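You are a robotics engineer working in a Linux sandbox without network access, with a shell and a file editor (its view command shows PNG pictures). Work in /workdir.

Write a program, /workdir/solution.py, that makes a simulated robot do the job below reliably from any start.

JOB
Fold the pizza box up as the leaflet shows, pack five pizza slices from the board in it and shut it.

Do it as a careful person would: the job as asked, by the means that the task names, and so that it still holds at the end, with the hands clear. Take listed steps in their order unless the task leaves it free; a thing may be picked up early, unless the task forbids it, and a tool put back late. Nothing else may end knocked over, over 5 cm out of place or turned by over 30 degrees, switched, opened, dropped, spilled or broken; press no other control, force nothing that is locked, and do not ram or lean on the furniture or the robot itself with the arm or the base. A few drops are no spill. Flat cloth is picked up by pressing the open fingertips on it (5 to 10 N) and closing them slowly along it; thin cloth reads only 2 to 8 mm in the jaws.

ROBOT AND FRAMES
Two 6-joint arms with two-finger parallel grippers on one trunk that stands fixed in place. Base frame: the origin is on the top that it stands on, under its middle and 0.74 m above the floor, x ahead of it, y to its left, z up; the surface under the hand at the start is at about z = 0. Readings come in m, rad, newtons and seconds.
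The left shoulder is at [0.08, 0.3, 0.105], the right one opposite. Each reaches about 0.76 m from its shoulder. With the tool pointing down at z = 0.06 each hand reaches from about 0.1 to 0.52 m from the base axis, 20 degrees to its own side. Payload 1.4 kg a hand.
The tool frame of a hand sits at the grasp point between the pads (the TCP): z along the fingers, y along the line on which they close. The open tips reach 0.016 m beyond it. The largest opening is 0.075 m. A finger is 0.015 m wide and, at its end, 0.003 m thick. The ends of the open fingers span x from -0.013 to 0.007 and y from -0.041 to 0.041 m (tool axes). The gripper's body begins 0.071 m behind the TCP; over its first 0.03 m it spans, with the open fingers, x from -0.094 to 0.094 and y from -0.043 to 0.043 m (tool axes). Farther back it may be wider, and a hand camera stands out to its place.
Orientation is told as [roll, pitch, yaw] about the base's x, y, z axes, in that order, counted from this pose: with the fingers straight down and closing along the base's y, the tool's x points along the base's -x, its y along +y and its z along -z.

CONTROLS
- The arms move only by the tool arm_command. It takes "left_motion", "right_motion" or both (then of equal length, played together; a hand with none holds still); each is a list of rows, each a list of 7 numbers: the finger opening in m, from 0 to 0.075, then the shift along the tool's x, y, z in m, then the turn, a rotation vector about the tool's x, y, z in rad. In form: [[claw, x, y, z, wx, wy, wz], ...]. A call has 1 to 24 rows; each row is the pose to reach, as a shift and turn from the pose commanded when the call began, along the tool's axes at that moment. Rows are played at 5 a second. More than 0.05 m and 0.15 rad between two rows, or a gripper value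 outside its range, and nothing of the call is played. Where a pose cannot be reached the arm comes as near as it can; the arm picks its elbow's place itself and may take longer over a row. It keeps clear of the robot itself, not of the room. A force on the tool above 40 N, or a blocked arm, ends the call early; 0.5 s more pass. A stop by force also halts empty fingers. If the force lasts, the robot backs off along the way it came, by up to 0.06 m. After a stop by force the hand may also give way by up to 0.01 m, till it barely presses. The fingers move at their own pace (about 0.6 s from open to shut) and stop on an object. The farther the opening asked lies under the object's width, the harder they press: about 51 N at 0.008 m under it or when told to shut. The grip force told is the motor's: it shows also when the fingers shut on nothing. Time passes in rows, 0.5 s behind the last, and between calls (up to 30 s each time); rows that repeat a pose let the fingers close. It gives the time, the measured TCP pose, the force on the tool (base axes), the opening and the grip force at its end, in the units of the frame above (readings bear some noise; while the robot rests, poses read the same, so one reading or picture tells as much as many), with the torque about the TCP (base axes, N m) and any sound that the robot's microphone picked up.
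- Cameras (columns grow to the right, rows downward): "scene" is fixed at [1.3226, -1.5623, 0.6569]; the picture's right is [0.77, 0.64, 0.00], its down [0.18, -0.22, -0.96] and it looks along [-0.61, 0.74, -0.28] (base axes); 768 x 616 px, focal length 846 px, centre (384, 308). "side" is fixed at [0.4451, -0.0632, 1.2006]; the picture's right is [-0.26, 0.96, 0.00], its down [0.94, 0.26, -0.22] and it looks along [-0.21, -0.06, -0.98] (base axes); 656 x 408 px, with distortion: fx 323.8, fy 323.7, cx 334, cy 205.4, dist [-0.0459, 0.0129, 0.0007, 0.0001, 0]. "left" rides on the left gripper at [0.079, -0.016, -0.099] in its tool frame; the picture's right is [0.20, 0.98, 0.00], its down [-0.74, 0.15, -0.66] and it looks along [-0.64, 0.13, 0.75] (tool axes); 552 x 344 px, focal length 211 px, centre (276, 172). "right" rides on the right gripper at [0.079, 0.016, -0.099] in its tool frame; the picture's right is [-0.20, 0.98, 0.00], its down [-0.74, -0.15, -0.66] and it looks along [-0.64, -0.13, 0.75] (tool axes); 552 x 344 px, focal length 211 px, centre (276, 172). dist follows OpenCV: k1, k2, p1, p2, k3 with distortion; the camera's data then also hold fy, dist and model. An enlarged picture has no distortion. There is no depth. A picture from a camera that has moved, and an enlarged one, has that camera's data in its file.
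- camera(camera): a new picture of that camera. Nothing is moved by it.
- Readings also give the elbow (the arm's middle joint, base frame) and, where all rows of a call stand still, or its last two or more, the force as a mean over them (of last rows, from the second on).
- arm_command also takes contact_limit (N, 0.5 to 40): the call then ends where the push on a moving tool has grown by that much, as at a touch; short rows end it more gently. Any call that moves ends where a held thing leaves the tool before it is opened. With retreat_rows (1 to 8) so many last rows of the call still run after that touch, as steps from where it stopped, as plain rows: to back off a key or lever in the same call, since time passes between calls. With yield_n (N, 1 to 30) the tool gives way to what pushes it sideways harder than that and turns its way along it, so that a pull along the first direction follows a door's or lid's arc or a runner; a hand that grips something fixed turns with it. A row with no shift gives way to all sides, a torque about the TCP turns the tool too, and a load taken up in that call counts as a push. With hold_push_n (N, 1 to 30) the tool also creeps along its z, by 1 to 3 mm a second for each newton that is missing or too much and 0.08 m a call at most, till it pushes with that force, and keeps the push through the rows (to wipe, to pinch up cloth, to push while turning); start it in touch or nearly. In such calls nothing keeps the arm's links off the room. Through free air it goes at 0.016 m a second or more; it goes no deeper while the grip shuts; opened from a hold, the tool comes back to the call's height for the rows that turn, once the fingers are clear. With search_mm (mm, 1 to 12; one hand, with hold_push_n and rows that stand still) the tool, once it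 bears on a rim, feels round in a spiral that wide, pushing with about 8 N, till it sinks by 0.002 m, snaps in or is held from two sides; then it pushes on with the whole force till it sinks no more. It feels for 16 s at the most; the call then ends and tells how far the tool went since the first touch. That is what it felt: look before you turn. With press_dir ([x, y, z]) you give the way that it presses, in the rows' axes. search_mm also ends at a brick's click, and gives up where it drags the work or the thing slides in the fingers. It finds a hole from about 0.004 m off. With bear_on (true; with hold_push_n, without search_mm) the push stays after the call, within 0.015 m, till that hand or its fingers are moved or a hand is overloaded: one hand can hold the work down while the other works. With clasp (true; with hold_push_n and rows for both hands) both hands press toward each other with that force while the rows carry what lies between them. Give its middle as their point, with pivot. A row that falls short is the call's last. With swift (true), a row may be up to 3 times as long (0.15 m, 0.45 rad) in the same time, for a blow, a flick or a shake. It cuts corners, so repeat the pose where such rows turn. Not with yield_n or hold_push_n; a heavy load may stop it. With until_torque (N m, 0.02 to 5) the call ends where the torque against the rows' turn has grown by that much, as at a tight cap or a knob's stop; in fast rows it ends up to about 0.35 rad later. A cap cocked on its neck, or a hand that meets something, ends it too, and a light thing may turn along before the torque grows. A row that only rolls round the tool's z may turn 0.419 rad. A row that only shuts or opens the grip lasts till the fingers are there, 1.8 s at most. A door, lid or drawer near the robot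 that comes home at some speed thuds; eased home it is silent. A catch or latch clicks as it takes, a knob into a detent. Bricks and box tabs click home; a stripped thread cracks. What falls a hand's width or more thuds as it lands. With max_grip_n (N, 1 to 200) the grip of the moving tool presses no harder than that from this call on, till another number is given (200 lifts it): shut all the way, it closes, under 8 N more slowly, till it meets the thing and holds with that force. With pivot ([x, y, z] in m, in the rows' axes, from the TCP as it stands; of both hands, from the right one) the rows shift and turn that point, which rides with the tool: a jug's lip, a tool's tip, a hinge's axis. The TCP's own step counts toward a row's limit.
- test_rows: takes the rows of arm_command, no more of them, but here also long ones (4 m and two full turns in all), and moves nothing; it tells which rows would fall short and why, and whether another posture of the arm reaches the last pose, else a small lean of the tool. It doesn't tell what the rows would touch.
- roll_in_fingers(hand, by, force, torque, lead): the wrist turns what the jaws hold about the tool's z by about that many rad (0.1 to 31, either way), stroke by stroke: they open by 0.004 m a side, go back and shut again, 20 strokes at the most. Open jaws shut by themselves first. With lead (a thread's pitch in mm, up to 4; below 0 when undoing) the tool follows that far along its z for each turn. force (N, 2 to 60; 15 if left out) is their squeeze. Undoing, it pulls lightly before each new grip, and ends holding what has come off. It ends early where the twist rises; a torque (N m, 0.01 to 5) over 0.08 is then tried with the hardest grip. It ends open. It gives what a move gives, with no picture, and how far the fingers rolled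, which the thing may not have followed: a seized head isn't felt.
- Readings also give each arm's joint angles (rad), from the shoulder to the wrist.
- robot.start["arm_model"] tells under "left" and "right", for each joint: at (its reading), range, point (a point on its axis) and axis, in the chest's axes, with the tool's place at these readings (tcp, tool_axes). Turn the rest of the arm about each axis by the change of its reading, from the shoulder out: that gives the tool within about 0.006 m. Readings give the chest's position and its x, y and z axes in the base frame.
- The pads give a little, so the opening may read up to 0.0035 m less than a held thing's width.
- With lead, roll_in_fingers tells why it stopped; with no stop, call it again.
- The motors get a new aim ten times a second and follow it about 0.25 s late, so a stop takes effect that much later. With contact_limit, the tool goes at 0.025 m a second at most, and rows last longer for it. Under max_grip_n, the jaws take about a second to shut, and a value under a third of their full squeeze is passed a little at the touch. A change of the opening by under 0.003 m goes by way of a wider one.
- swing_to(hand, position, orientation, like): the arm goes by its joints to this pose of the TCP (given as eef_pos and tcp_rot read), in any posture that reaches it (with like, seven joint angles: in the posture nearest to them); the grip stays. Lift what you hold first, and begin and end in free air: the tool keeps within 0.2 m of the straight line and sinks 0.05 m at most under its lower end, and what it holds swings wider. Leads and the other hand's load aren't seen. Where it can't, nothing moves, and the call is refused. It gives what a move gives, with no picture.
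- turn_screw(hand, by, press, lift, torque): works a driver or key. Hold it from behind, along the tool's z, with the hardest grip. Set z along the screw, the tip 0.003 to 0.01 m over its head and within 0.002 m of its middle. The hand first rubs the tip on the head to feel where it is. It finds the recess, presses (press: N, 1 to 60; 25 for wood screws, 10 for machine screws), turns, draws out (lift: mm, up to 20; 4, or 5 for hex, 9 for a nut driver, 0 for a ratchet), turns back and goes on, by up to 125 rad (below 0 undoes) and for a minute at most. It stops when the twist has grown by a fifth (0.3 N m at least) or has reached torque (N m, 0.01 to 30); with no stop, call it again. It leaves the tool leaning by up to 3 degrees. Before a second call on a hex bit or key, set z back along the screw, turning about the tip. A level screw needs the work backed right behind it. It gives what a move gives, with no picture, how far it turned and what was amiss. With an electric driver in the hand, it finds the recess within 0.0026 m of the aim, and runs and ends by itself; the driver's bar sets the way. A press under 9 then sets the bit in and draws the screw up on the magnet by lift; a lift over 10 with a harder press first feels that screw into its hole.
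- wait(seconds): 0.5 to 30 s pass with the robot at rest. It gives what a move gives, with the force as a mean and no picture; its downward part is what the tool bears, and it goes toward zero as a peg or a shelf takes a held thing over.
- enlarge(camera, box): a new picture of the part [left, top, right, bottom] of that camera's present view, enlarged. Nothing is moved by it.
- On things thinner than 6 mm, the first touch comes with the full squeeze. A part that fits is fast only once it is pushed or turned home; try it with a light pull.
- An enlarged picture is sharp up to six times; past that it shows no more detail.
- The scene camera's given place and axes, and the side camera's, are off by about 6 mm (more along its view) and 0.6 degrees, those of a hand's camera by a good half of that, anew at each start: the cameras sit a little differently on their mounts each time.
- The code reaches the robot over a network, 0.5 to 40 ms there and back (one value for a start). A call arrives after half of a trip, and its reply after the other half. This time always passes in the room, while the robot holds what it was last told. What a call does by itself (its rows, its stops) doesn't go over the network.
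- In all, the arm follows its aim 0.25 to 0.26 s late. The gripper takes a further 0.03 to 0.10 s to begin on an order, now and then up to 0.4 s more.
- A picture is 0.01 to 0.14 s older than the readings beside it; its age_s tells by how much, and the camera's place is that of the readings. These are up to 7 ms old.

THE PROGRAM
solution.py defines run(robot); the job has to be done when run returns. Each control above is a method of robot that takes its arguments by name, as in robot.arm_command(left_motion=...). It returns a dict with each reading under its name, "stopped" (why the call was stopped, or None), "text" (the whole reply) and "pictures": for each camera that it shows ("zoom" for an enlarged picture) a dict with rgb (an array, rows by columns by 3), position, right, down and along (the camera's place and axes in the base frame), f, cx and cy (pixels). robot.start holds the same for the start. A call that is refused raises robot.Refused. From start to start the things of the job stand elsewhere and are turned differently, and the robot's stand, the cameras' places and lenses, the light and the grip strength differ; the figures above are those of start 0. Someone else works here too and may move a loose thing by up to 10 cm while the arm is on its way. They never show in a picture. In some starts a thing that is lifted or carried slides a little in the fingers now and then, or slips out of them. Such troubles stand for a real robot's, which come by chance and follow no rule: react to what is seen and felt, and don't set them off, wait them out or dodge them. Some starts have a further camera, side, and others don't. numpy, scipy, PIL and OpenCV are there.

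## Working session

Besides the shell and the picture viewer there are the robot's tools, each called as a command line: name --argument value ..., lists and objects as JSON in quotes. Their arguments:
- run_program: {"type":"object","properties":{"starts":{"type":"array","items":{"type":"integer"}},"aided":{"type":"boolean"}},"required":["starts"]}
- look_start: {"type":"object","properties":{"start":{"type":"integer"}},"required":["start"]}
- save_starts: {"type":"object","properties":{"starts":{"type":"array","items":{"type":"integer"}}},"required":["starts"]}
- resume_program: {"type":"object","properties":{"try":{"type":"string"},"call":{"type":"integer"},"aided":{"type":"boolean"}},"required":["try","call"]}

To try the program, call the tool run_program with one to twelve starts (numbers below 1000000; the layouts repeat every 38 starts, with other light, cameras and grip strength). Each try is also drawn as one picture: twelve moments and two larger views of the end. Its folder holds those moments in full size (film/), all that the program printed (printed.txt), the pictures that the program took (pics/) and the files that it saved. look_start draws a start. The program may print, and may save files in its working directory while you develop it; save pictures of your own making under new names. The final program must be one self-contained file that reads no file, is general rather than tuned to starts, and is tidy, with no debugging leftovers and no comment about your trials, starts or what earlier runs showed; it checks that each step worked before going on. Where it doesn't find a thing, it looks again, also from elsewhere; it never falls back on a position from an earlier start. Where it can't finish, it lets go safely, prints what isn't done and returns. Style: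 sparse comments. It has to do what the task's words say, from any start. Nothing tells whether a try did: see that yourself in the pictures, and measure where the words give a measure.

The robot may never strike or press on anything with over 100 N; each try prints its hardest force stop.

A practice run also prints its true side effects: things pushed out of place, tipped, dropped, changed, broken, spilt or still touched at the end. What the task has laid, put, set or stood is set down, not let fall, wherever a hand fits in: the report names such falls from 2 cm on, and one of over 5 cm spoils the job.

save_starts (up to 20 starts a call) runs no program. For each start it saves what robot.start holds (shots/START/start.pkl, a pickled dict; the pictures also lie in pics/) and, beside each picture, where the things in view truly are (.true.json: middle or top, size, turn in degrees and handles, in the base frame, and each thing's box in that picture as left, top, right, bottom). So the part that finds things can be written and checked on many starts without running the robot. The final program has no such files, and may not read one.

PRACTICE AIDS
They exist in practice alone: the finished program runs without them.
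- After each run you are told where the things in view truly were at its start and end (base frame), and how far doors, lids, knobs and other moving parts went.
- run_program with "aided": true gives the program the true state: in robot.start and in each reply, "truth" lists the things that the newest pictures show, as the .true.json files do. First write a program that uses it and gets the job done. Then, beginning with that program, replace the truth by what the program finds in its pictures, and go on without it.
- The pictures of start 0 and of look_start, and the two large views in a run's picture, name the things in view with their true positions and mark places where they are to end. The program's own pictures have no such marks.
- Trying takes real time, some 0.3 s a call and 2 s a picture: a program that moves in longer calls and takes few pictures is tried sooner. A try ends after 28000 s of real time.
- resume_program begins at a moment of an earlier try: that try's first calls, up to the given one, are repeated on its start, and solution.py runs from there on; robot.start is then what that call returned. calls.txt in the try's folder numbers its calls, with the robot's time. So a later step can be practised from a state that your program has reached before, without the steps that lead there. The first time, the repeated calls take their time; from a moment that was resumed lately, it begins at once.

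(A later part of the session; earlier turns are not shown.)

run_program --starts '[1,39]' --aided true

```text
start 1: the program ran to its end; ended at 87 s after 52 calls; force stops 0; side effects: none; picture: runs/039_start1/film.png
truly, at the start (base frame, m): pizza box middle [0.298, -0.133, 0.002], turned 91.0 degrees; pizza slice middle [0.358, 0.288, 0.022], turned 102.0 degrees; pizza box inside top [0.297, -0.133, 0.003], turned 91.0 degrees; pizza slice middle [0.39, 0.138, 0.022], turned 103.0 degrees; pizza slice middle [0.227, 0.217, 0.022], turned 104.0 degrees; pizza slice middle [0.241, 0.136, 0.022], turned 97.0 degrees; pizza slice middle [0.377, 0.214, 0.022], turned 99.0 degrees; pizza box left front ear middle [0.405, -0.283, 0.002], turned to -0.0 degrees (shut 90.0, open 0.0); pizza box left side middle [0.3, -0.284, 0.002], turned to 0.0 degrees (shut 90.0, open 0.0); board middle [0.303, 0.199, 0.006], turned 101.0 degrees; pizza box front wall middle [0.402, -0.132, 0.002], turned to -0.0 degrees (shut 90.0, open 0.0); pizza box wall top middle [0.43, -0.132, 0.002], turned to -0.0 degrees (shut 90.0, open 0.0); pizza box inner wall middle [0.457, -0.132, 0.002], turned to -0.0 degrees (shut 90.0, open 0.0); pizza box left back ear middle [0.197, -0.285, 0.002], turned to 0.0 degrees (shut 90.0, open 0.0); pizza box back wall middle [0.195, -0.134, 0.002], turned to -0.0 degrees (shut 90.0, open 0.0); pizza box right front ear middle [0.402, 0.019, 0.002], turned to -0.0 degrees (shut 90.0, open 0.0)
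truly, at the end (base frame, m): pizza box middle [0.298, -0.133, 0.002], turned 91.0 degrees; pizza slice middle [0.356, 0.284, 0.022], turned 101.0 degrees; pizza box inside top [0.297, -0.133, 0.003], turned 91.0 degrees; pizza slice middle [0.39, 0.135, 0.022], turned 102.0 degrees; pizza slice middle [0.226, 0.215, 0.022], turned 103.0 degrees; pizza slice middle [0.242, 0.135, 0.022], turned 97.0 degrees; pizza slice middle [0.377, 0.211, 0.022], turned 98.0 degrees; board middle [0.303, 0.199, 0.006], turned 101.0 degrees; pizza box left front ear middle [0.405, -0.283, 0.002], turned to -0.0 degrees (shut 90.0, open 0.0); pizza box left side middle [0.3, -0.284, 0.002], turned to 0.0 degrees (shut 90.0, open 0.0); pizza box right front ear middle [0.402, 0.019, 0.002], turned to -0.0 degrees (shut 90.0, open 0.0); pizza box front wall middle [0.402, -0.132, 0.002], turned to -0.0 degrees (shut 90.0, open 0.0); pizza box wall top middle [0.43, -0.132, 0.002], turned to -0.0 degrees (shut 90.0, open 0.0); pizza box inner wall middle [0.457, -0.132, 0.002], turned to -0.0 degrees (shut 90.0, open 0.0); pizza box right side middle [0.297, 0.018, 0.002], turned to 0.0 degrees (shut 90.0, open 0.0); pizza box left back ear middle [0.197, -0.285, 0.002], turned to 0.0 degrees (shut 90.0, open 0.0)
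truly, parts that move: pizza box left front ear turns from 90 (shut) to 0 (open) degrees: -0 at the start, -0 to -0 on the way, -0 at the end; pizza box left side turns from 90 (shut) to 0 (open) degrees: 0 at the start, 0 to 0 on the way, 0 at the end; pizza box front wall turns from 90 (shut) to 0 (open) degrees: -0 at the start, -0 to -0 on the way, -0 at the end; pizza box wall top turns from 90 (shut) to 0 (open) degrees: -0 at the start, -0 to -0 on the way, -0 at the end; pizza box inner wall turns from 90 (shut) to 0 (open) degrees: -0 at the start, -0 to -0 on the way, -0 at the end; pizza box left back ear turns from 90 (shut) to 0 (open) degrees: 0 at the start, 0 to 0 on the way, 0 at the end; pizza box back wall turns from 90 (shut) to 0 (open) degrees: -0 at the start, -0 to -0 on the way, -0 at the end; pizza box right front ear turns from 90 (shut) to 0 (open) degrees: -0 at the start, -0 to -0 on the way, -0 at the end

start 39: the program ran to its end; ended at 87 s after 53 calls; force stops 0; side effects: pizza slice was dropped, not set down; pizza slice was let fall 10 cm into its place; picture: runs/039_start39/film.png
truly, at the start (base frame, m): pizza box middle [0.298, -0.133, 0.002], turned 91.0 degrees; pizza slice middle [0.358, 0.288, 0.022], turned 102.0 degrees; pizza box inside top [0.297, -0.133, 0.003], turned 91.0 degrees; pizza slice middle [0.39, 0.138, 0.022], turned 103.0 degrees; pizza slice middle [0.227, 0.217, 0.022], turned 104.0 degrees; pizza slice middle [0.241, 0.136, 0.022], turned 97.0 degrees; pizza slice middle [0.377, 0.214, 0.022], turned 99.0 degrees; pizza box left front ear middle [0.405, -0.283, 0.002], turned to -0.0 degrees (shut 90.0, open 0.0); pizza box left side middle [0.3, -0.284, 0.002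], turned to 0.0 degrees (shut 90.0, open 0.0); board middle [0.303, 0.199, 0.006], turned 101.0 degrees; pizza box front wall middle [0.402, -0.132, 0.002], turned to -0.0 degrees (shut 90.0, open 0.0); pizza box wall top middle [0.43, -0.132, 0.002], turned to -0.0 degrees (shut 90.0, open 0.0); pizza box inner wall middle [0.457, -0.132, 0.002], turned to -0.0 degrees (shut 90.0, open 0.0); pizza box left back ear middle [0.197, -0.285, 0.002], turned to 0.0 degrees (shut 90.0, open 0.0); pizza box back wall middle [0.195, -0.134, 0.002], turned to -0.0 degrees (shut 90.0, open 0.0); pizza box right front ear middle [0.402, 0.019, 0.002], turned to -0.0 degrees (shut 90.0, open 0.0)
truly, at the end (base frame, m): pizza box middle [0.298, -0.133, 0.002], turned 91.0 degrees; pizza slice middle [0.358, 0.282, 0.022], turned 102.0 degrees; pizza box inside top [0.297, -0.133, 0.003], turned 91.0 degrees; pizza slice middle [0.406, 0.146, 0.022], turned 89.0 degrees; pizza slice middle [0.226, 0.212, 0.022], turned 104.0 degrees; pizza slice middle [0.243, 0.131, 0.022], turned 98.0 degrees; pizza slice middle [0.378, 0.21, 0.022], turned 100.0 degrees; board middle [0.303, 0.199, 0.006], turned 101.0 degrees; pizza box left front ear middle [0.405, -0.283, 0.002], turned to -0.0 degrees (shut 90.0, open 0.0); pizza box left side middle [0.3, -0.284, 0.002], turned to 0.0 degrees (shut 90.0, open 0.0); pizza box right front ear middle [0.402, 0.019, 0.002], turned to -0.0 degrees (shut 90.0, open 0.0); pizza box front wall middle [0.402, -0.132, 0.002], turned to -0.0 degrees (shut 90.0, open 0.0); pizza box wall top middle [0.43, -0.132, 0.002], turned to -0.0 degrees (shut 90.0, open 0.0); pizza box inner wall middle [0.457, -0.132, 0.002], turned to -0.0 degrees (shut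 90.0, open 0.0); pizza box right side middle [0.297, 0.018, 0.002], turned to 0.0 degrees (shut 90.0, open 0.0); pizza box left back ear middle [0.197, -0.285, 0.002], turned to 0.0 degrees (shut 90.0, open 0.0)
truly, parts that move: pizza box left front ear turns from 90 (shut) to 0 (open) degrees: -0 at the start, -0 to -0 on the way, -0 at the end; pizza box left side turns from 90 (shut) to 0 (open) degrees: 0 at the start, 0 to 0 on the way, 0 at the end; pizza box front wall turns from 90 (shut) to 0 (open) degrees: -0 at the start, -0 to -0 on the way, -0 at the end; pizza box wall top turns from 90 (shut) to 0 (open) degrees: -0 at the start, -0 to -0 on the way, -0 at the end; pizza box inner wall turns from 90 (shut) to 0 (open) degrees: -0 at the start, -0 to -0 on the way, -0 at the end; pizza box left back ear turns from 90 (shut) to 0 (open) degrees: 0 at the start, 0 to 0 on the way, 0 at the end; pizza box back wall turns from 90 (shut) to 0 (open) degrees: -0 at the start, -0 to -0 on the way, -0 at the end; pizza box right front ear turns from 90 (shut) to 0 (open) degrees: -0 at the start, -0 to -0 on the way, -0 at the end
```

```bash
cd /workdir; cat runs/039_start*/log.txt | cut -c1-200
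```

```text
variant 1 {'f': (1.2, 2.5, 5, 7, 10)} /workdir/runs/039_start1
cal left 0.87 [ 295.9 -130.8    1. ] [-0.   0.1  0.3]
cal left 0.81 [ 294.5 -134.     1.4] [-2.1  1.   1.5]
force 1.2 pitch 0 t 2.2 w 0.0403 0.7
   w 0.0403 0.8
   w 0.0367 3.0 [([0.355, 0.285, 0.071], 1)]
force 2.5 pitch 0 t 2.3 w 0.0362 5.5
   w 0.0358 3.3
   w 0.0358 4.1 [([0.386, 0.137, 0.068], 1)]
force 5 pitch 0 t 2.1 w 0.0373 12.5
   w 0.0357 4.3
   w 0.0357 4.2 [([0.222, 0.217, 0.074], 1)]
force 7 pitch 0 t 2.6 w 0.0342 5.8
   w 0.0344 5.8
   w 0.0346 5.9 [([0.239, 0.137, 0.074], 1)]
force 10 pitch 0 t 2.7 w 0.0332 7.9
   w 0.0332 7.9
   w 0.0328 8.3 [([0.373, 0.212, 0.07], 1)]
real 136 sim 87 cpu 9
variant 0 {'f': (2, 3, 4, 6, 8)} /workdir/runs/039_start39
cal left 0.87 [ 293.9 -129.6    1.1] [0.  0.3 0.4]
cal left 0.82 [ 294.5 -132.3    1. ] [-1.1  3.4  2.8]
force 2 pitch 0 t 2.1 w 0.037 3.9
   w 0.0368 3.1
   w 0.0368 2.8 [([0.354, 0.282, 0.072], 1)]
force 3 pitch 0 t 2.1 w 0.0375 3.5
   w 0.0375 2.7
   stopped: stopped in row 9 (left hand): the held thing left the tool; the commanded pose is now the measured one
   TEXT heard: thud
   TEXT stopped in row 9 (left hand): the held thing left the tool; the commanded pose is now the measured one
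   w 0.0 9.6 []
force 4 pitch 0 t 2.3 w 0.0349 5.5
   w 0.035 4.9
   w 0.0349 5.6 [([0.225, 0.213, 0.069], 1)]
force 6 pitch 0 t 2.4 w 0.0352 4.7
   w 0.0352 4.3
   w 0.0352 4.1 [([0.238, 0.135, 0.071], 1)]
force 8 pitch 0 t 2.5 w 0.0342 5.8
   w 0.0342 5.4
   w 0.0342 6.0 [([0.372, 0.212, 0.07], 1)]
real 142 sim 87 cpu 10
```

```bash
cd /workdir; wc -l src/*.py; cat build.sh; ls runs | tail -12
```

```text
   31 src/body.py
   82 src/card.py
   10 src/dbg.py
  307 src/dev.py
   19 src/e17.py
   20 src/e18.py
   11 src/e19.py
   30 src/e20.py
   83 src/geom.py
   88 src/jobs.py
   96 src/kin.py
  292 src/ops.py
  388 src/plan.py
  154 src/rig.py
   35 src/site.py
  104 src/space.py
  321 src/world.py
 2071 total
#!/bin/bash
cd /workdir; : > solution.py; for f in geom kin card body world space rig ops site plan jobs "$@"; do cat src/$f.py >> solution.py; done; python3 -m py_compile solution.py
036_start39
036_start77
037_start1
037_start115
037_start39
037_start77
038_start1
038_start115
038_start39
038_start77
039_start1
039_start39
```

```bash
cd /workdir; cat src/geom.py src/card.py src/body.py
```

```text
import functools
import itertools
import math
import re

import cv2
import numpy as np
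from scipy import linalg, ndimage, optimize, sparse, spatial
from scipy.sparse import csgraph
from scipy.spatial.transform import Rotation

X, Y, Z = np.eye(3)
DOWN = np.diag([-1.0, 1.0, -1.0])
rad, deg = math.radians, math.degrees


def vec(*a):
    return np.array(a, float)


def unit(v):
    return v / np.linalg.norm(v)


def turn(axis, angle):
    return Rotation.from_rotvec(np.asarray(axis, float) * angle).as_matrix()


def rotvec(R):
    return Rotation.from_matrix(R).as_rotvec()


def pose(p=(0, 0, 0), R=None):
    T = np.eye(4)
    T[:3, 3] = p
    if R is not None:
        T[:3, :3] = R
    return T


def inv(T):
    return pose(-T[:3, :3].T @ T[:3, 3], T[:3, :3].T)


def apply(T, p):
    p = np.asarray(p, float)
    return p @ np.swapaxes(T[..., :3, :3], -1, -2) + (T[..., :3, 3] if p.ndim == 1 else T[..., None, :3, 3])


def about(point, axis, angle):
    R = turn(axis, angle)
    return pose(point - R @ point, R)


def shifted(T, d):
    return pose(T[:3, 3] + d, T[:3, :3])


def blend(A, B, s):
    w = rotvec(B[:3, :3] @ A[:3, :3].T)
    return pose(A[:3, 3] + s * (B[:3, 3] - A[:3, 3]), turn(w, s) @ A[:3, :3])


def gap(A, B):
    return np.linalg.norm(A[:3, 3] - B[:3, 3]), np.linalg.norm(rotvec(B[:3, :3] @ A[:3, :3].T))


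def wrap(a):
    return (a + math.pi) % (2 * math.pi) - math.pi


def flat_pose(x, y, yaw):
    return pose((x, y, 0), turn(Z, yaw))


def yaw_of(T):
    return math.atan2(T[1, 0], T[0, 0])


def axes(z, y):
    z = unit(np.asarray(z, float))
    y = unit(y - (y @ z) * z)
    return np.column_stack([np.cross(y, z), y, z])


# The blank in its own frame, in mm: x runs from the lid to the front wall, y across, z up.
THICK = 0.003


def _mirror(half):
    return half + [(x, -y) for x, y in reversed(half)]


def _panels():
    rows = [
        ('base', None, (0, 0), Z, _mirror([(-79, 126.5), (79, 126.5)])),
        ('front', 'base', (79, 0), -Y, _mirror([(79, 127.9), (128.1, 127.9)])),
        ('rim', 'front', (128.1, 0), -Y, _mirror([(128.1, 123.7), (134.8, 123.7)])),
        ('inner', 'rim', (134.8, 0), -Y, _mirror([(134.8, 123.7), (181.8, 120.5), (181.8, 87.3), (184.9, 85.3),
                                                  (184.9, 54.7), (181.8, 52.7)])),
        ('back', 'base', (-79, 0), Y, _mirror([(-128.2, 126.7), (-79, 126.7)])),
        ('lid', 'back', (-128.2, 0), Y, _mirror([(-276.2, 122.5), (-128.2, 122.5)])),
        ('flap', 'lid', (-276.2, 0), Y, _mirror([(-317.5, 104.5), (-276.2, 116.5)])),
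    ]
    for s, t in ((1, '+'), (-1, '-')):
        for name, parent, (x, y), axis, outline in [
            ('side', 'base', (0, 126.5), s * X, [(-76.4, 126.5), (-76.4, 175.7), (76.4, 175.7), (76.4, 126.5)]),
            ('ear', 'side' + t, (75.8, 0), -Y, [(75.8, 130.6), (75.8, 173.9), (115.4, 173.9), (135.5, 163.9), (135.5, 130.6)]),
            ('heel', 'side' + t, (-75.8, 0), Y, [(-132.2, 130.6), (-132.2, 163.9), (-112.4, 173.9), (-75.8, 173.9), (-75.8, 130.6)]),
            ('wing', 'lid', (0, 122.2), s * X, [(-269.5, 122.2), (-260, 163.3), (-180, 163.3), (-162.3, 154.6), (-145.8, 141.7),
                                                (-136, 130.5), (-134.3, 122.2)]),
        ]:
            rows.append((name + t, parent, (x, s * y), axis, [(a, s * b) for a, b in outline][::s]))
    return {name: dict(parent=parent, point=vec(x / 1000, y / 1000, THICK / 2), axis=axis, outline=np.array(outline) / 1000)
            for name, parent, (x, y), axis, outline in rows}


PANELS = _panels()
NAMES = list(PANELS)
FOLDS = NAMES[1:]
SLOTS = [np.array([(70, 51.8 * s), (74.8, 51.8 * s), (74.8, 88.6 * s), (70, 88.6 * s)])[::s] / 1000 for s in (1, -1)]


def panel_frames(folds):
    """Where each panel's flat coordinates lie in the box frame, for these fold angles (rad)."""
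    out = {'base': np.eye(4)}
    for name in FOLDS:
        p = PANELS[name]
        out[name] = out[p['parent']] @ about(p['point'], p['axis'], folds.get(name, 0.0))
    return out


def inside(outline, xy):
    a, b = outline, np.roll(outline, -1, 0)
    x, y = xy[:, :1], xy[:, 1:2]
    rise = np.where(b[:, 1] == a[:, 1], 1e-12, b[:, 1] - a[:, 1])
    cross = ((a[:, 1] > y) != (b[:, 1] > y)) & (x < a[:, 0] + (y - a[:, 1]) * (b[:, 0] - a[:, 0]) / rise)
    return cross.sum(1) % 2 == 1


def _edge_marks(step=0.005):
    """Points along all cuts and creases: panel, place, outward normal, and the fold that a crease belongs to."""
    marks = []
    for i, (name, p) in enumerate(PANELS.items()):
        others = [n for n in FOLDS if n == name or PANELS[n]['parent'] == name]
        for outline in [p['outline']] + (SLOTS if name == 'base' else []):
            for a, b in zip(outline, np.roll(outline, -1, 0)):
                length = np.linalg.norm(b - a)
                normal = vec(a[1] - b[1], b[0] - a[0]) / length
                n = round(length / step)
                for k in range(n):
                    m = a + (b - a) * (k + 0.5) / n
                    fold = -1
                    for o in others:
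                        q = PANELS[o]
                        near = abs(np.cross(q['axis'], vec(*m, 0) - q['point'])[2]) < 0.001
                        partner = PANELS[q['parent'] if o == name else o]['outline']
                        if near and inside(partner, (m + 0.0015 * normal)[None])[0]:
                            fold = FOLDS.index(o)
                    marks.append((i, *m, *normal, fold))
    marks = np.array(marks)
    return marks[:, 0].astype(int), marks[:, 1:3], marks[:, 3:5], marks[:, 5].astype(int)


MARK_PANEL, MARK_XY, MARK_NORMAL, MARK_FOLD = _edge_marks()


HANDS = ('left', 'right')
TIP = 0.016
# Convex pieces of one finger, closed, on the tool's +y side, and of the gripper's body (tool axes).
FINGER = [np.array([(x, y, z) for x0, x1, t, z in piece for x in (x0, x1) for y in (0, t)]) / 1000 for piece in (
    [(-4, 6, 3, 16), (-27, 7, 8, -8)], [(-27, 7, 8, -8), (-52, 7, 17, -32)], [(-52, 7, 17, -32), (-92, 7, 24, -43), (-92, 7, 24, -56)])]


def block(lo, hi):
    return np.array([(x, y, z) for x in (lo[0], hi[0]) for y in (lo[1], hi[1]) for z in (lo[2], hi[2])], float)


RAIL, MOTOR, MOUNT = (block(*corners) for corners in GRIPPER[1:])
POST = [(vec(0, 0, 0.005), vec(0, 0, 0.07), 0.05), (vec(0, 0, 0.07), vec(-0.16, 0, 0.62), 0.025)]


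def finger_pieces(opening):
    return [(p + (0, opening / 2, 0)) * (1, s, 1) for p in FINGER for s in (1, -1)]


def arm_capsules(chain, q):
    p = [apply(T, a) for T, a in zip(chain.frames(q), chain.point)]
    wrist = apply(chain.forward(q), chain.wrist)
    return [(p[0] * (1, 1, 0), p[0], 0.042), (p[0], p[1], 0.052), (p[1], p[2], 0.04), (p[2], p[2] + 0.3 * (p[3] - p[2]), 0.078),
            (p[2], p[3], 0.055), (p[3], wrist, 0.045), (wrist, wrist + 1.6 * (p[4] - wrist), 0.042)]


def capsule_hull(a, b, r):
    ball = np.vstack([np.eye(3), -np.eye(3), block(-np.ones(3), np.ones(3)) / 3 ** 0.5]) * r * 1.15
    return np.vstack([a + ball, b + ball])
```

```bash
cd /workdir; cat src/ops.py
```

```text
# The ways to work the card, all in the box's frame. Angles are in degrees here.
WIDTH = {'side': 0.0492, 'wing': 0.0411, 'flap': 0.0413, 'inner': 0.0537}
PLACES = {'side': (0, -0.04, 0.04), 'wing': (-0.215, -0.235, -0.195), 'flap': (0, -0.04, 0.04, -0.08, 0.08),
          'inner': (0, -0.035, 0.035)}


def kind(name):
    return name.rstrip('+-')


def sign(name):
    return -1 if name[-1] == '-' else 1


def frames_at(angles):
    return panel_frames({name: rad(a) for name, a in angles.items()})


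def span(a, b, step):
    return np.linspace(a, b, 2 + int(abs(b - a) / step))


def toward(angle):
    return vec(math.cos(rad(angle)), 0, math.sin(rad(angle)))


def behind(edge, spot, normal):
    """Where a fingertip has to be to bear on a panel at the spot, or with its pad on the panel's edge."""
    return spot - max(0, (spot - edge) @ normal) * normal


class Move:
    """Steps played in one go. With feel, a touch-down; with alone, the other hand lets go first. It leaves these angles."""

    def __init__(self, *steps, feel=None, alone=False, leaves=None, **options):
        self.steps, self.feel, self.alone, self.leaves, self.options = steps, feel, alone, leaves or {}, options


class Way:
    """One way to do a job: its moves, what speaks against it, the spots that need the table under them, and the card's sweep."""

    def __init__(self, *moves, cost=0.0, ground=(), sweep=(), hands=HANDS, pitch=None):
        self.hands, self.pitch = hands, pitch
        self.moves, self.cost, self.ground, self.sweep = moves, cost, np.reshape(ground, (-1, 3)), np.reshape(sweep, (-1, 4))
        self.steps = [s for m in moves for s in m.steps]
        self.Ts = np.array([s.T for s in self.steps])
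        self.spans = np.array([s.span for s in self.steps])
        self.held = sum(len(m.steps) for m in itertools.takewhile(lambda m: not m.alone, moves))


class Crease:
    """A place on a crease that lies on the table, with one fingertip inside of it and one outside."""

    def __init__(self, name, s, flip):
        panel = PANELS['rim' if name == 'inner' else name]
        self.along, self.out = panel['axis'], np.cross(Z, panel['axis'])
        self.point = panel['point'] * (1, 1, 0) + s * np.abs(self.along)
        self.width, self.flip = WIDTH[kind(name)], flip

    def step(self, inside, roll, width, jaw=None, press=0, lift=0.0, push=0):
        anchor = self.point - inside * self.out + (THICK + lift) * Z
        R = turn(self.along, rad(roll)) @ axes(-Z, self.flip * self.out)
        return Step(tip_pose(anchor, R, -self.flip * width / 2), width if jaw is None else jaw, -press * Z - push * self.out, anchor, width)

    def across(self, inside, roll, bite):
        s = min(0.99, (inside * math.sin(rad(roll)) + bite) / self.width)
        return inside * math.cos(rad(roll)) + self.width * math.sqrt(1 - s * s)


def lever(name, s, flip, rest, top=48):
    """One fingertip pins the card inside the crease; the other squeezes the panel's edge and rolls it up."""
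    c = Crease(name, s, flip)
    bite = 0.0 if rest < 6 else c.width * math.sin(rad(rest))
    inside = min(OPT.get('inside', 0.028), 0.067 - c.width * math.cos(rad(rest)))
    first = 0 if bite else -3
    push, slow = OPT.get('push', 6), OPT.get('slow', 8) * (not bite)

    def rolled(roll, press, push=0):
        return c.step(inside, roll, c.across(inside, roll, bite), 0, press, 0.003 * math.sin(rad(max(0, roll))), push)

    last = c.across(inside, top, bite)
    return Way(Move(c.step(inside, first, OPEN, lift=0.02 + bite)),
               Move(c.step(inside, first, OPEN), feel=(0, -flip * OPEN / 2, TIP)),
               Move(rolled(first, 8, push / 2), pace=0.003, rest=2, max_grip_n=7),
               Move(*[rolled(first + k, 20, push) for k in range(slow + 1)],
                    *[rolled(r, 22 - r / 6, push * (1 - r / top)) for r in np.linspace(first + slow, top, 8)[1:]],
                    max_grip_n=OPT.get('grip', 12), rest=1),
               Move(c.step(inside, top, last, OPEN, 3), c.step(inside, top - 10, OPEN, lift=0.004), c.step(inside, 15, OPEN, lift=0.01),
                    c.step(0.01, 0, OPEN, lift=0.06)),
               ground=[c.point - inside * c.out, c.point + c.width * c.out])


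def press_over(name, s, flip, rest, top, roll):
    """One fingertip pins the card; the other presses a raised panel nearly flat, so that it springs back to upright."""
    c = Crease(name, s, flip)
    inside = min(c.width - 0.006, 0.067 - c.width * math.cos(rad(rest)))
    most = min(top, roll + deg(math.acos((0.004 - inside * math.cos(rad(roll))) / c.width)))
    bite = c.width * math.sin(rad(rest))
    first, last = c.across(inside, roll, bite), inside * math.sin(rad(most)) / math.sin(rad(most - roll)) + 0.001

    def at(r, width, press):
        return c.step(inside, r, width, press=press, lift=0.003 * math.sin(rad(r)))

    return Way(Move(c.step(inside, 0, OPEN, lift=0.02 + bite)),
               Move(c.step(inside, 0, OPEN), feel=(0, -flip * OPEN / 2, TIP)),
               Move(at(0, c.across(inside, 0, bite), 12), *[at(r, c.across(inside, r, bite), 18 - r / 8) for r in span(0, roll, 7)[1:]],
                    *[at(roll, w, 12) for w in span(first, last, 0.005)[1:]], max_grip_n=OPT.get('crush', 25), rest=10),
               Move(*[at(roll * (1 - k), last + k * (0.066 - last), 6) for k in np.linspace(0, 1, 10)[1:]],
                    c.step(inside - 0.008, 0, OPEN, lift=0.005), c.step(inside - 0.008, 0, OPEN, lift=c.width + 0.012)),
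               cost=(top - most) / 12 + roll / 100, ground=[c.point - inside * c.out])


def turn_ear(name, flip, angles, first, top):
    """Pinches an ear from above and turns it in about its crease."""
    side, end = PANELS[name]['parent'], np.sign(PANELS[name]['point'][0])

    def at(s, e, jaw=0, lift=0.0, facing=None):
        F = frames_at({side: s, name: e})[name]
        G = frames_at({side: 87, name: e if facing is None else facing})[name]
        tip = apply(F, (end * 0.112, sign(name) * 0.154, THICK / 2)) + lift * Z
        return Step(tip_pose(tip, axes(-sign(name) * G[:3, 1], flip * G[:3, 2])), jaw)

    rest = max(first, min(top, 0.59 * top - 1))
    return Way(Move(at(angles[side], angles[name], 0.044, 0.034, first)),
               Move(at(angles[side], angles[name], 0.044, 0, first), rest=1),
               Move(at(87, first), rest=2, max_grip_n=40),
               Move(*[at(87, e) for e in span(first, top, 8)[1:]], rest=5),
               Move(*[at(87, e) for e in span(top, rest, 8)[1:]], at(87, rest, 0.04), at(87, rest, 0.04, 0.034)),
               cost=(first - angles[name]) / 40 + (150 - top) / 30)


def wall_spot(front, curl, reach, s):
    """A spot on the outside of the inner wall."""
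    bend = min(0.85 * curl, 45 + curl / 4)
    return apply(frames_at({'front': front, 'rim': bend, 'inner': curl - bend})['inner'], (0.1348 + reach, s, 0))


def raise_front(s, flip, front, curl, tilt):
    """The shut fingers scoop the inner wall's edge up, then slide down onto the front wall and crease it."""
    R = axes(toward(270 - tilt), flip * toward(-tilt))

    def step(tip, push=0, up=0):
        return Step(tip_pose(tip, R, -flip * 0.003), 0, -push * X + up * Z)

    def face(f):
        return apply(frames_at({'front': f})['front'], (0.116, s, 0))

    edge, top = wall_spot(front, curl, 0.047, s), OPT.get('top', 86) if front < 10 else 66
    start = vec(edge[0] + 0.014, s, 0.006 * math.sin(rad(tilt)))
    under = start - 0.017 * X + 0.001 * Z - edge
    arc = [step(wall_spot(front + k * (35 - front), curl + k * max(0, 35 - curl), 0.047, s) + under, OPT.get('scoop', 5), 4 * (1 - k))
           for k in np.linspace(0, 1, 9)]
    return Way(Move(step(start + 0.04 * toward(90 - tilt) + 0.02 * Z)),
               Move(step(start), feel=(0, flip * 0.003, TIP)),
               Move(step(start + 0.001 * Z), *arc, pace=0.01),
               Move(*[step(face(f), 7) for f in span(50, top, 8)], pace=0.012, rest=8),
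               Move(*[step(face(f), (f - 35) / 6) for f in span(top, 35, 12)[1:]], step(face(35) + 0.035 * X),
                    step(face(35) + 0.055 * X + 0.065 * Z), pace=0.02),
               cost=(30 - tilt) / 30, ground=[vec(0.07, s, 0), start])


def lock_front(s, flip, front, curl, tilt):
    """The leading fingertip pushes the front wall against the held side and rides the inner wall over and down.
    Then the jaws pinch both walls and work the tabs over the floor till they click."""
    def step(tip, tilt, width, push=0, press=0, jaw=None, twist=0):
        R = turn(X, rad(twist)) @ axes(toward(270 - tilt), flip * toward(-tilt))
        return Step(tip_pose(tip, R, -flip * width / 2), width if jaw is None else jaw, -push * X - press * Z, tip, width)

    def spot(f, c):
        root, tip = wall_spot(f, c, 0, s), wall_spot(f, c, np.interp(c, (100, 135), (0.03, OPT.get('reach', 0.04))), s)
        return root + (tip - root) * (min(1, (0.077 - root[2]) / (tip[2] - root[2])) if tip[2] > 0.077 else 1)

    def pushing(f, off=0.0):
        lean = np.interp(f, (60, 88), (tilt, 0))
        tip = behind(wall_spot(f, curl, 0.048, s), spot(f, curl), toward(193 - lean)) + (0.003 + off) * X
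        return step(tip, lean, wide, 0 if off else np.interp(f, (front, 90), (1, shove)))

    def folding(c):
        tip, lean = spot(90, c) + np.interp(c, (60, 90), (0.002, 0)) * X, np.interp(c, (110, 150), (0, -OPT.get('lean', 5)))
        width = min(wide, np.interp(c, (80, 100, 130), (0.06, 0.02, 0)) + (vec(0.0805, s, 0.052) - tip) @ toward(-lean))
        return step(tip, lean, width, np.interp(c, (60, 120), (shove, 3)), np.interp(c, (curl, 60, 120, 160), (2, 10, 10, 4)))

    def pinch(lean=0, twist=0, press=0):
        return step(home, lean, 0.01, 2, press, 0, twist)

    wide, shove = 0.056, OPT.get('shove', 5)
    front, curl = min(front - 12, 55), min(curl, 55)
    start, home = pushing(front, 0.022), spot(90, 180)
    sweep = [(*wall_spot(90, c, 0.05, v), 0.006) for c in range(0, 180, 15) for v in (-0.12, -0.1, 0.1, 0.12)]
    tricks = dict(t=Move(*[pinch(0, t) for t in (8, 8, -8, -8, 8, 8, -8, -8, 0)], rest=1),
                  r=Move(*[pinch(a) for a in (-15, -15, 5, 5, -15, -15, 5, 5, 0)], rest=1),
                  u=Move(*[pinch(press=p) for p in (-15, -15, 0, -15, -15, 0)], rest=1),
                  d=Move(pinch(press=12), rest=3))
    return Way(Move(Step(shifted(start.T, 0.04 * Z), wide)),
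               Move(start, rest=1),
               Move(*map(pushing, span(front, 90, 6)), pace=0.008, rest=2, max_grip_n=200),
               Move(*map(folding, span(curl + 5, 75, 6)), pace=0.005, rest=1),
               Move(*map(folding, span(75, 100, 4)[1:]), pace=0.005, rest=2),
               Move(*map(folding, span(100, 135, 6)[1:]), rest=1),
               Move(*map(folding, span(135, 160, 7)[1:]), rest=1),
               Move(pinch(-OPT.get('lean', 5)), rest=5),
               *[tricks[k] for k in OPT.get('tricks', 'trud')],
               Move(pinch(), *[step(home - 0.012 * X + z * Z, 0, 0.034) for z in (0, 0, 0, 0.06)]),
               cost=(20 - tilt) / 30 + abs(s) * 5, ground=[vec(0.07, s, 0)], sweep=sweep)


# Where each slice is lowered across the box, and where it then shoves its neighbours to make room for the last one.
BERTHS = [(0.075,), (0.018, 0.0455), (-0.075,), (-0.018, 0.0035, -0.0455), (0.002,)]
PITCHES = (0, 15, -15, 28, -28)


def slice_grip(pitch, flip):
    return tip_pose(vec(0, 0, 0.009), axes(-Z, flip * X) @ turn(Y, rad(pitch)))


def lay_slice(berth, pitch, flip, hands):
    def at(v, lift, jaw=0.0, width=0.042):
        return Step(pose((-0.003, v, THICK + lift), turn(Z, math.pi / 2)) @ slice_grip(pitch, flip), jaw, span=max(jaw, width))

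    path, last = BERTHS[berth], berth == len(BERTHS) - 1
    loose = 0.047 if last else 0.051
    return Way(Move(at(path[0], 0.07)),
               Move(at(path[0], 0.028), rest=1),
               Move(*[at(path[0] + d, 0.013) for d in (0, 0.008, 0.008, -0.008, -0.008, 0) * last],
                    *[at(v, 0.002) for v in path for _ in range(2)], at(path[-1], 0), pace=0.008, rest=1),
               Move(*[at(path[-1], 0, loose)] * 3, at(path[-1], 0.03, loose), at(path[-1], 0.07, loose), pace=0.015),
               cost=abs(pitch) / 40, ground=[vec(0, path[0], 0)], hands=hands, pitch=pitch)


def lid_angles(total):
    back = min(0.88 * total, 87)
    return {'back': back, 'lid': total - back}


@functools.cache
def lid_sweep(top):
    points = []
    for total in span(0, top, 10):
        frames = frames_at({**lid_angles(total), 'flap': 75, 'wing+': 85, 'wing-': 85})
        points += [apply(frames[n], np.insert(MARK_XY[MARK_PANEL == NAMES.index(n)][::4], 2, 0, 1)) for n in ('lid', 'flap', 'wing+', 'wing-')]
    return np.insert(np.vstack(points), 3, 0.008, 1)


def raise_lid(wing, flip, first, top, pitches):
    """Pinches a wing lightly, so that it can turn in the fingers, and raises the back wall and the lid by it."""
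    def at(total, jaw=0, back=0.0):
        pin = apply(frames_at({**lid_angles(total), wing: 88})[wing], (-0.213, sign(wing) * 0.15, THICK / 2))
        up = toward(90 - np.interp(total, (0, top), pitches))
        return Step(tip_pose(pin + (back - 0.009) * up, axes(-up, flip * Y)), jaw)

    rest = max(first, 0.5 * (top - 25))
    return Way(Move(at(first, 0.04, 0.04)),
               Move(at(first, 0.04), rest=1),
               Move(at(first), rest=3, max_grip_n=15),
               Move(*map(at, span(first, top, 6)[1:]), rest=10, leaves=lid_angles(top)),
               Move(*map(at, span(top, rest, 8)[1:]), at(rest, 0.036), at(rest, 0.036), at(rest, 0.036, 0.05), leaves=lid_angles(rest)),
               cost=(85 - top) / 25 + abs(pitches[0]) / 100, sweep=lid_sweep(top))


def shut_lid(s, flip, first, tilts, lean):
    """The rear finger swings the lid over; the front finger steers the flap in behind the front wall."""
    def lid_spot(total, reach):
        return apply(frames_at(lid_angles(total))['lid'], (-0.1282 - reach, s, 0))

    def step(rear, tilt, width=OPEN, force=(0, 0, 0)):
        R = turn(X, -flip * rad(lean)) @ turn(Y, -rad(tilt)) @ axes(-Z, flip * X)
        return Step(tip_pose(rear, R, -flip * width / 2), width, force, rear)

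    def pushing(total, force=2, off=0.0):
        tilt = np.interp(total, (40, 100, 150), (tilts[0], tilts[1], 0))
        rear = behind(lid_spot(total, 0.1495), lid_spot(total, np.interp(total, (60, 95), (0.123, 0.1))), toward(tilt))
        rear -= np.interp(total, (0, 60), (0.012, 0)) * Z
        return step(rear + max(0, 0.004 - rear[2]) * Z - off * X, tilt, force=force * toward(90 - total))

    def steering(total, front, height):
        rear = lid_spot(total, 0.1)
        d = vec(front, s, height) - rear
        return step(rear, deg(math.atan2(d[2], d[0])), np.linalg.norm(d), (-2, 0, -2))

    near, top = pushing(first, 0, 0.02), lid_spot(181, 0.1)
    return Way(Move(Step(shifted(near.T, -0.05 * near.T[:3, 2]), OPEN)),
               Move(near, rest=1),
               Move(*map(pushing, span(first, 118, 6)), pace=0.02, leaves=lid_angles(118)),
               Move(*map(pushing, span(118, 155, 6)[1:]), pace=0.015, alone=True),
               Move(steering(157, 0.085, 0.07), steering(159, 0.072, 0.066), steering(160, 0.061, 0.066), pace=0.005, rest=2),
               Move(steering(165, 0.061, 0.061), steering(169, 0.064, 0.059), pace=0.004, rest=1),
               Move(step(lid_spot(170, 0.1), 0, force=-3 * Z), step(top, 0, force=-8 * Z), pace=0.004, rest=OPT.get('stay', 25)),
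               Move(step(top + 0.012 * Z, 0), pace=0.003, rest=2),
               Move(step(top + 0.05 * Z, 0), leaves=lid_angles(180)),
               cost=abs(lean) / 40 + abs(s) * 10 + (25 - tilts[0]) / 40, sweep=lid_sweep(118))
```

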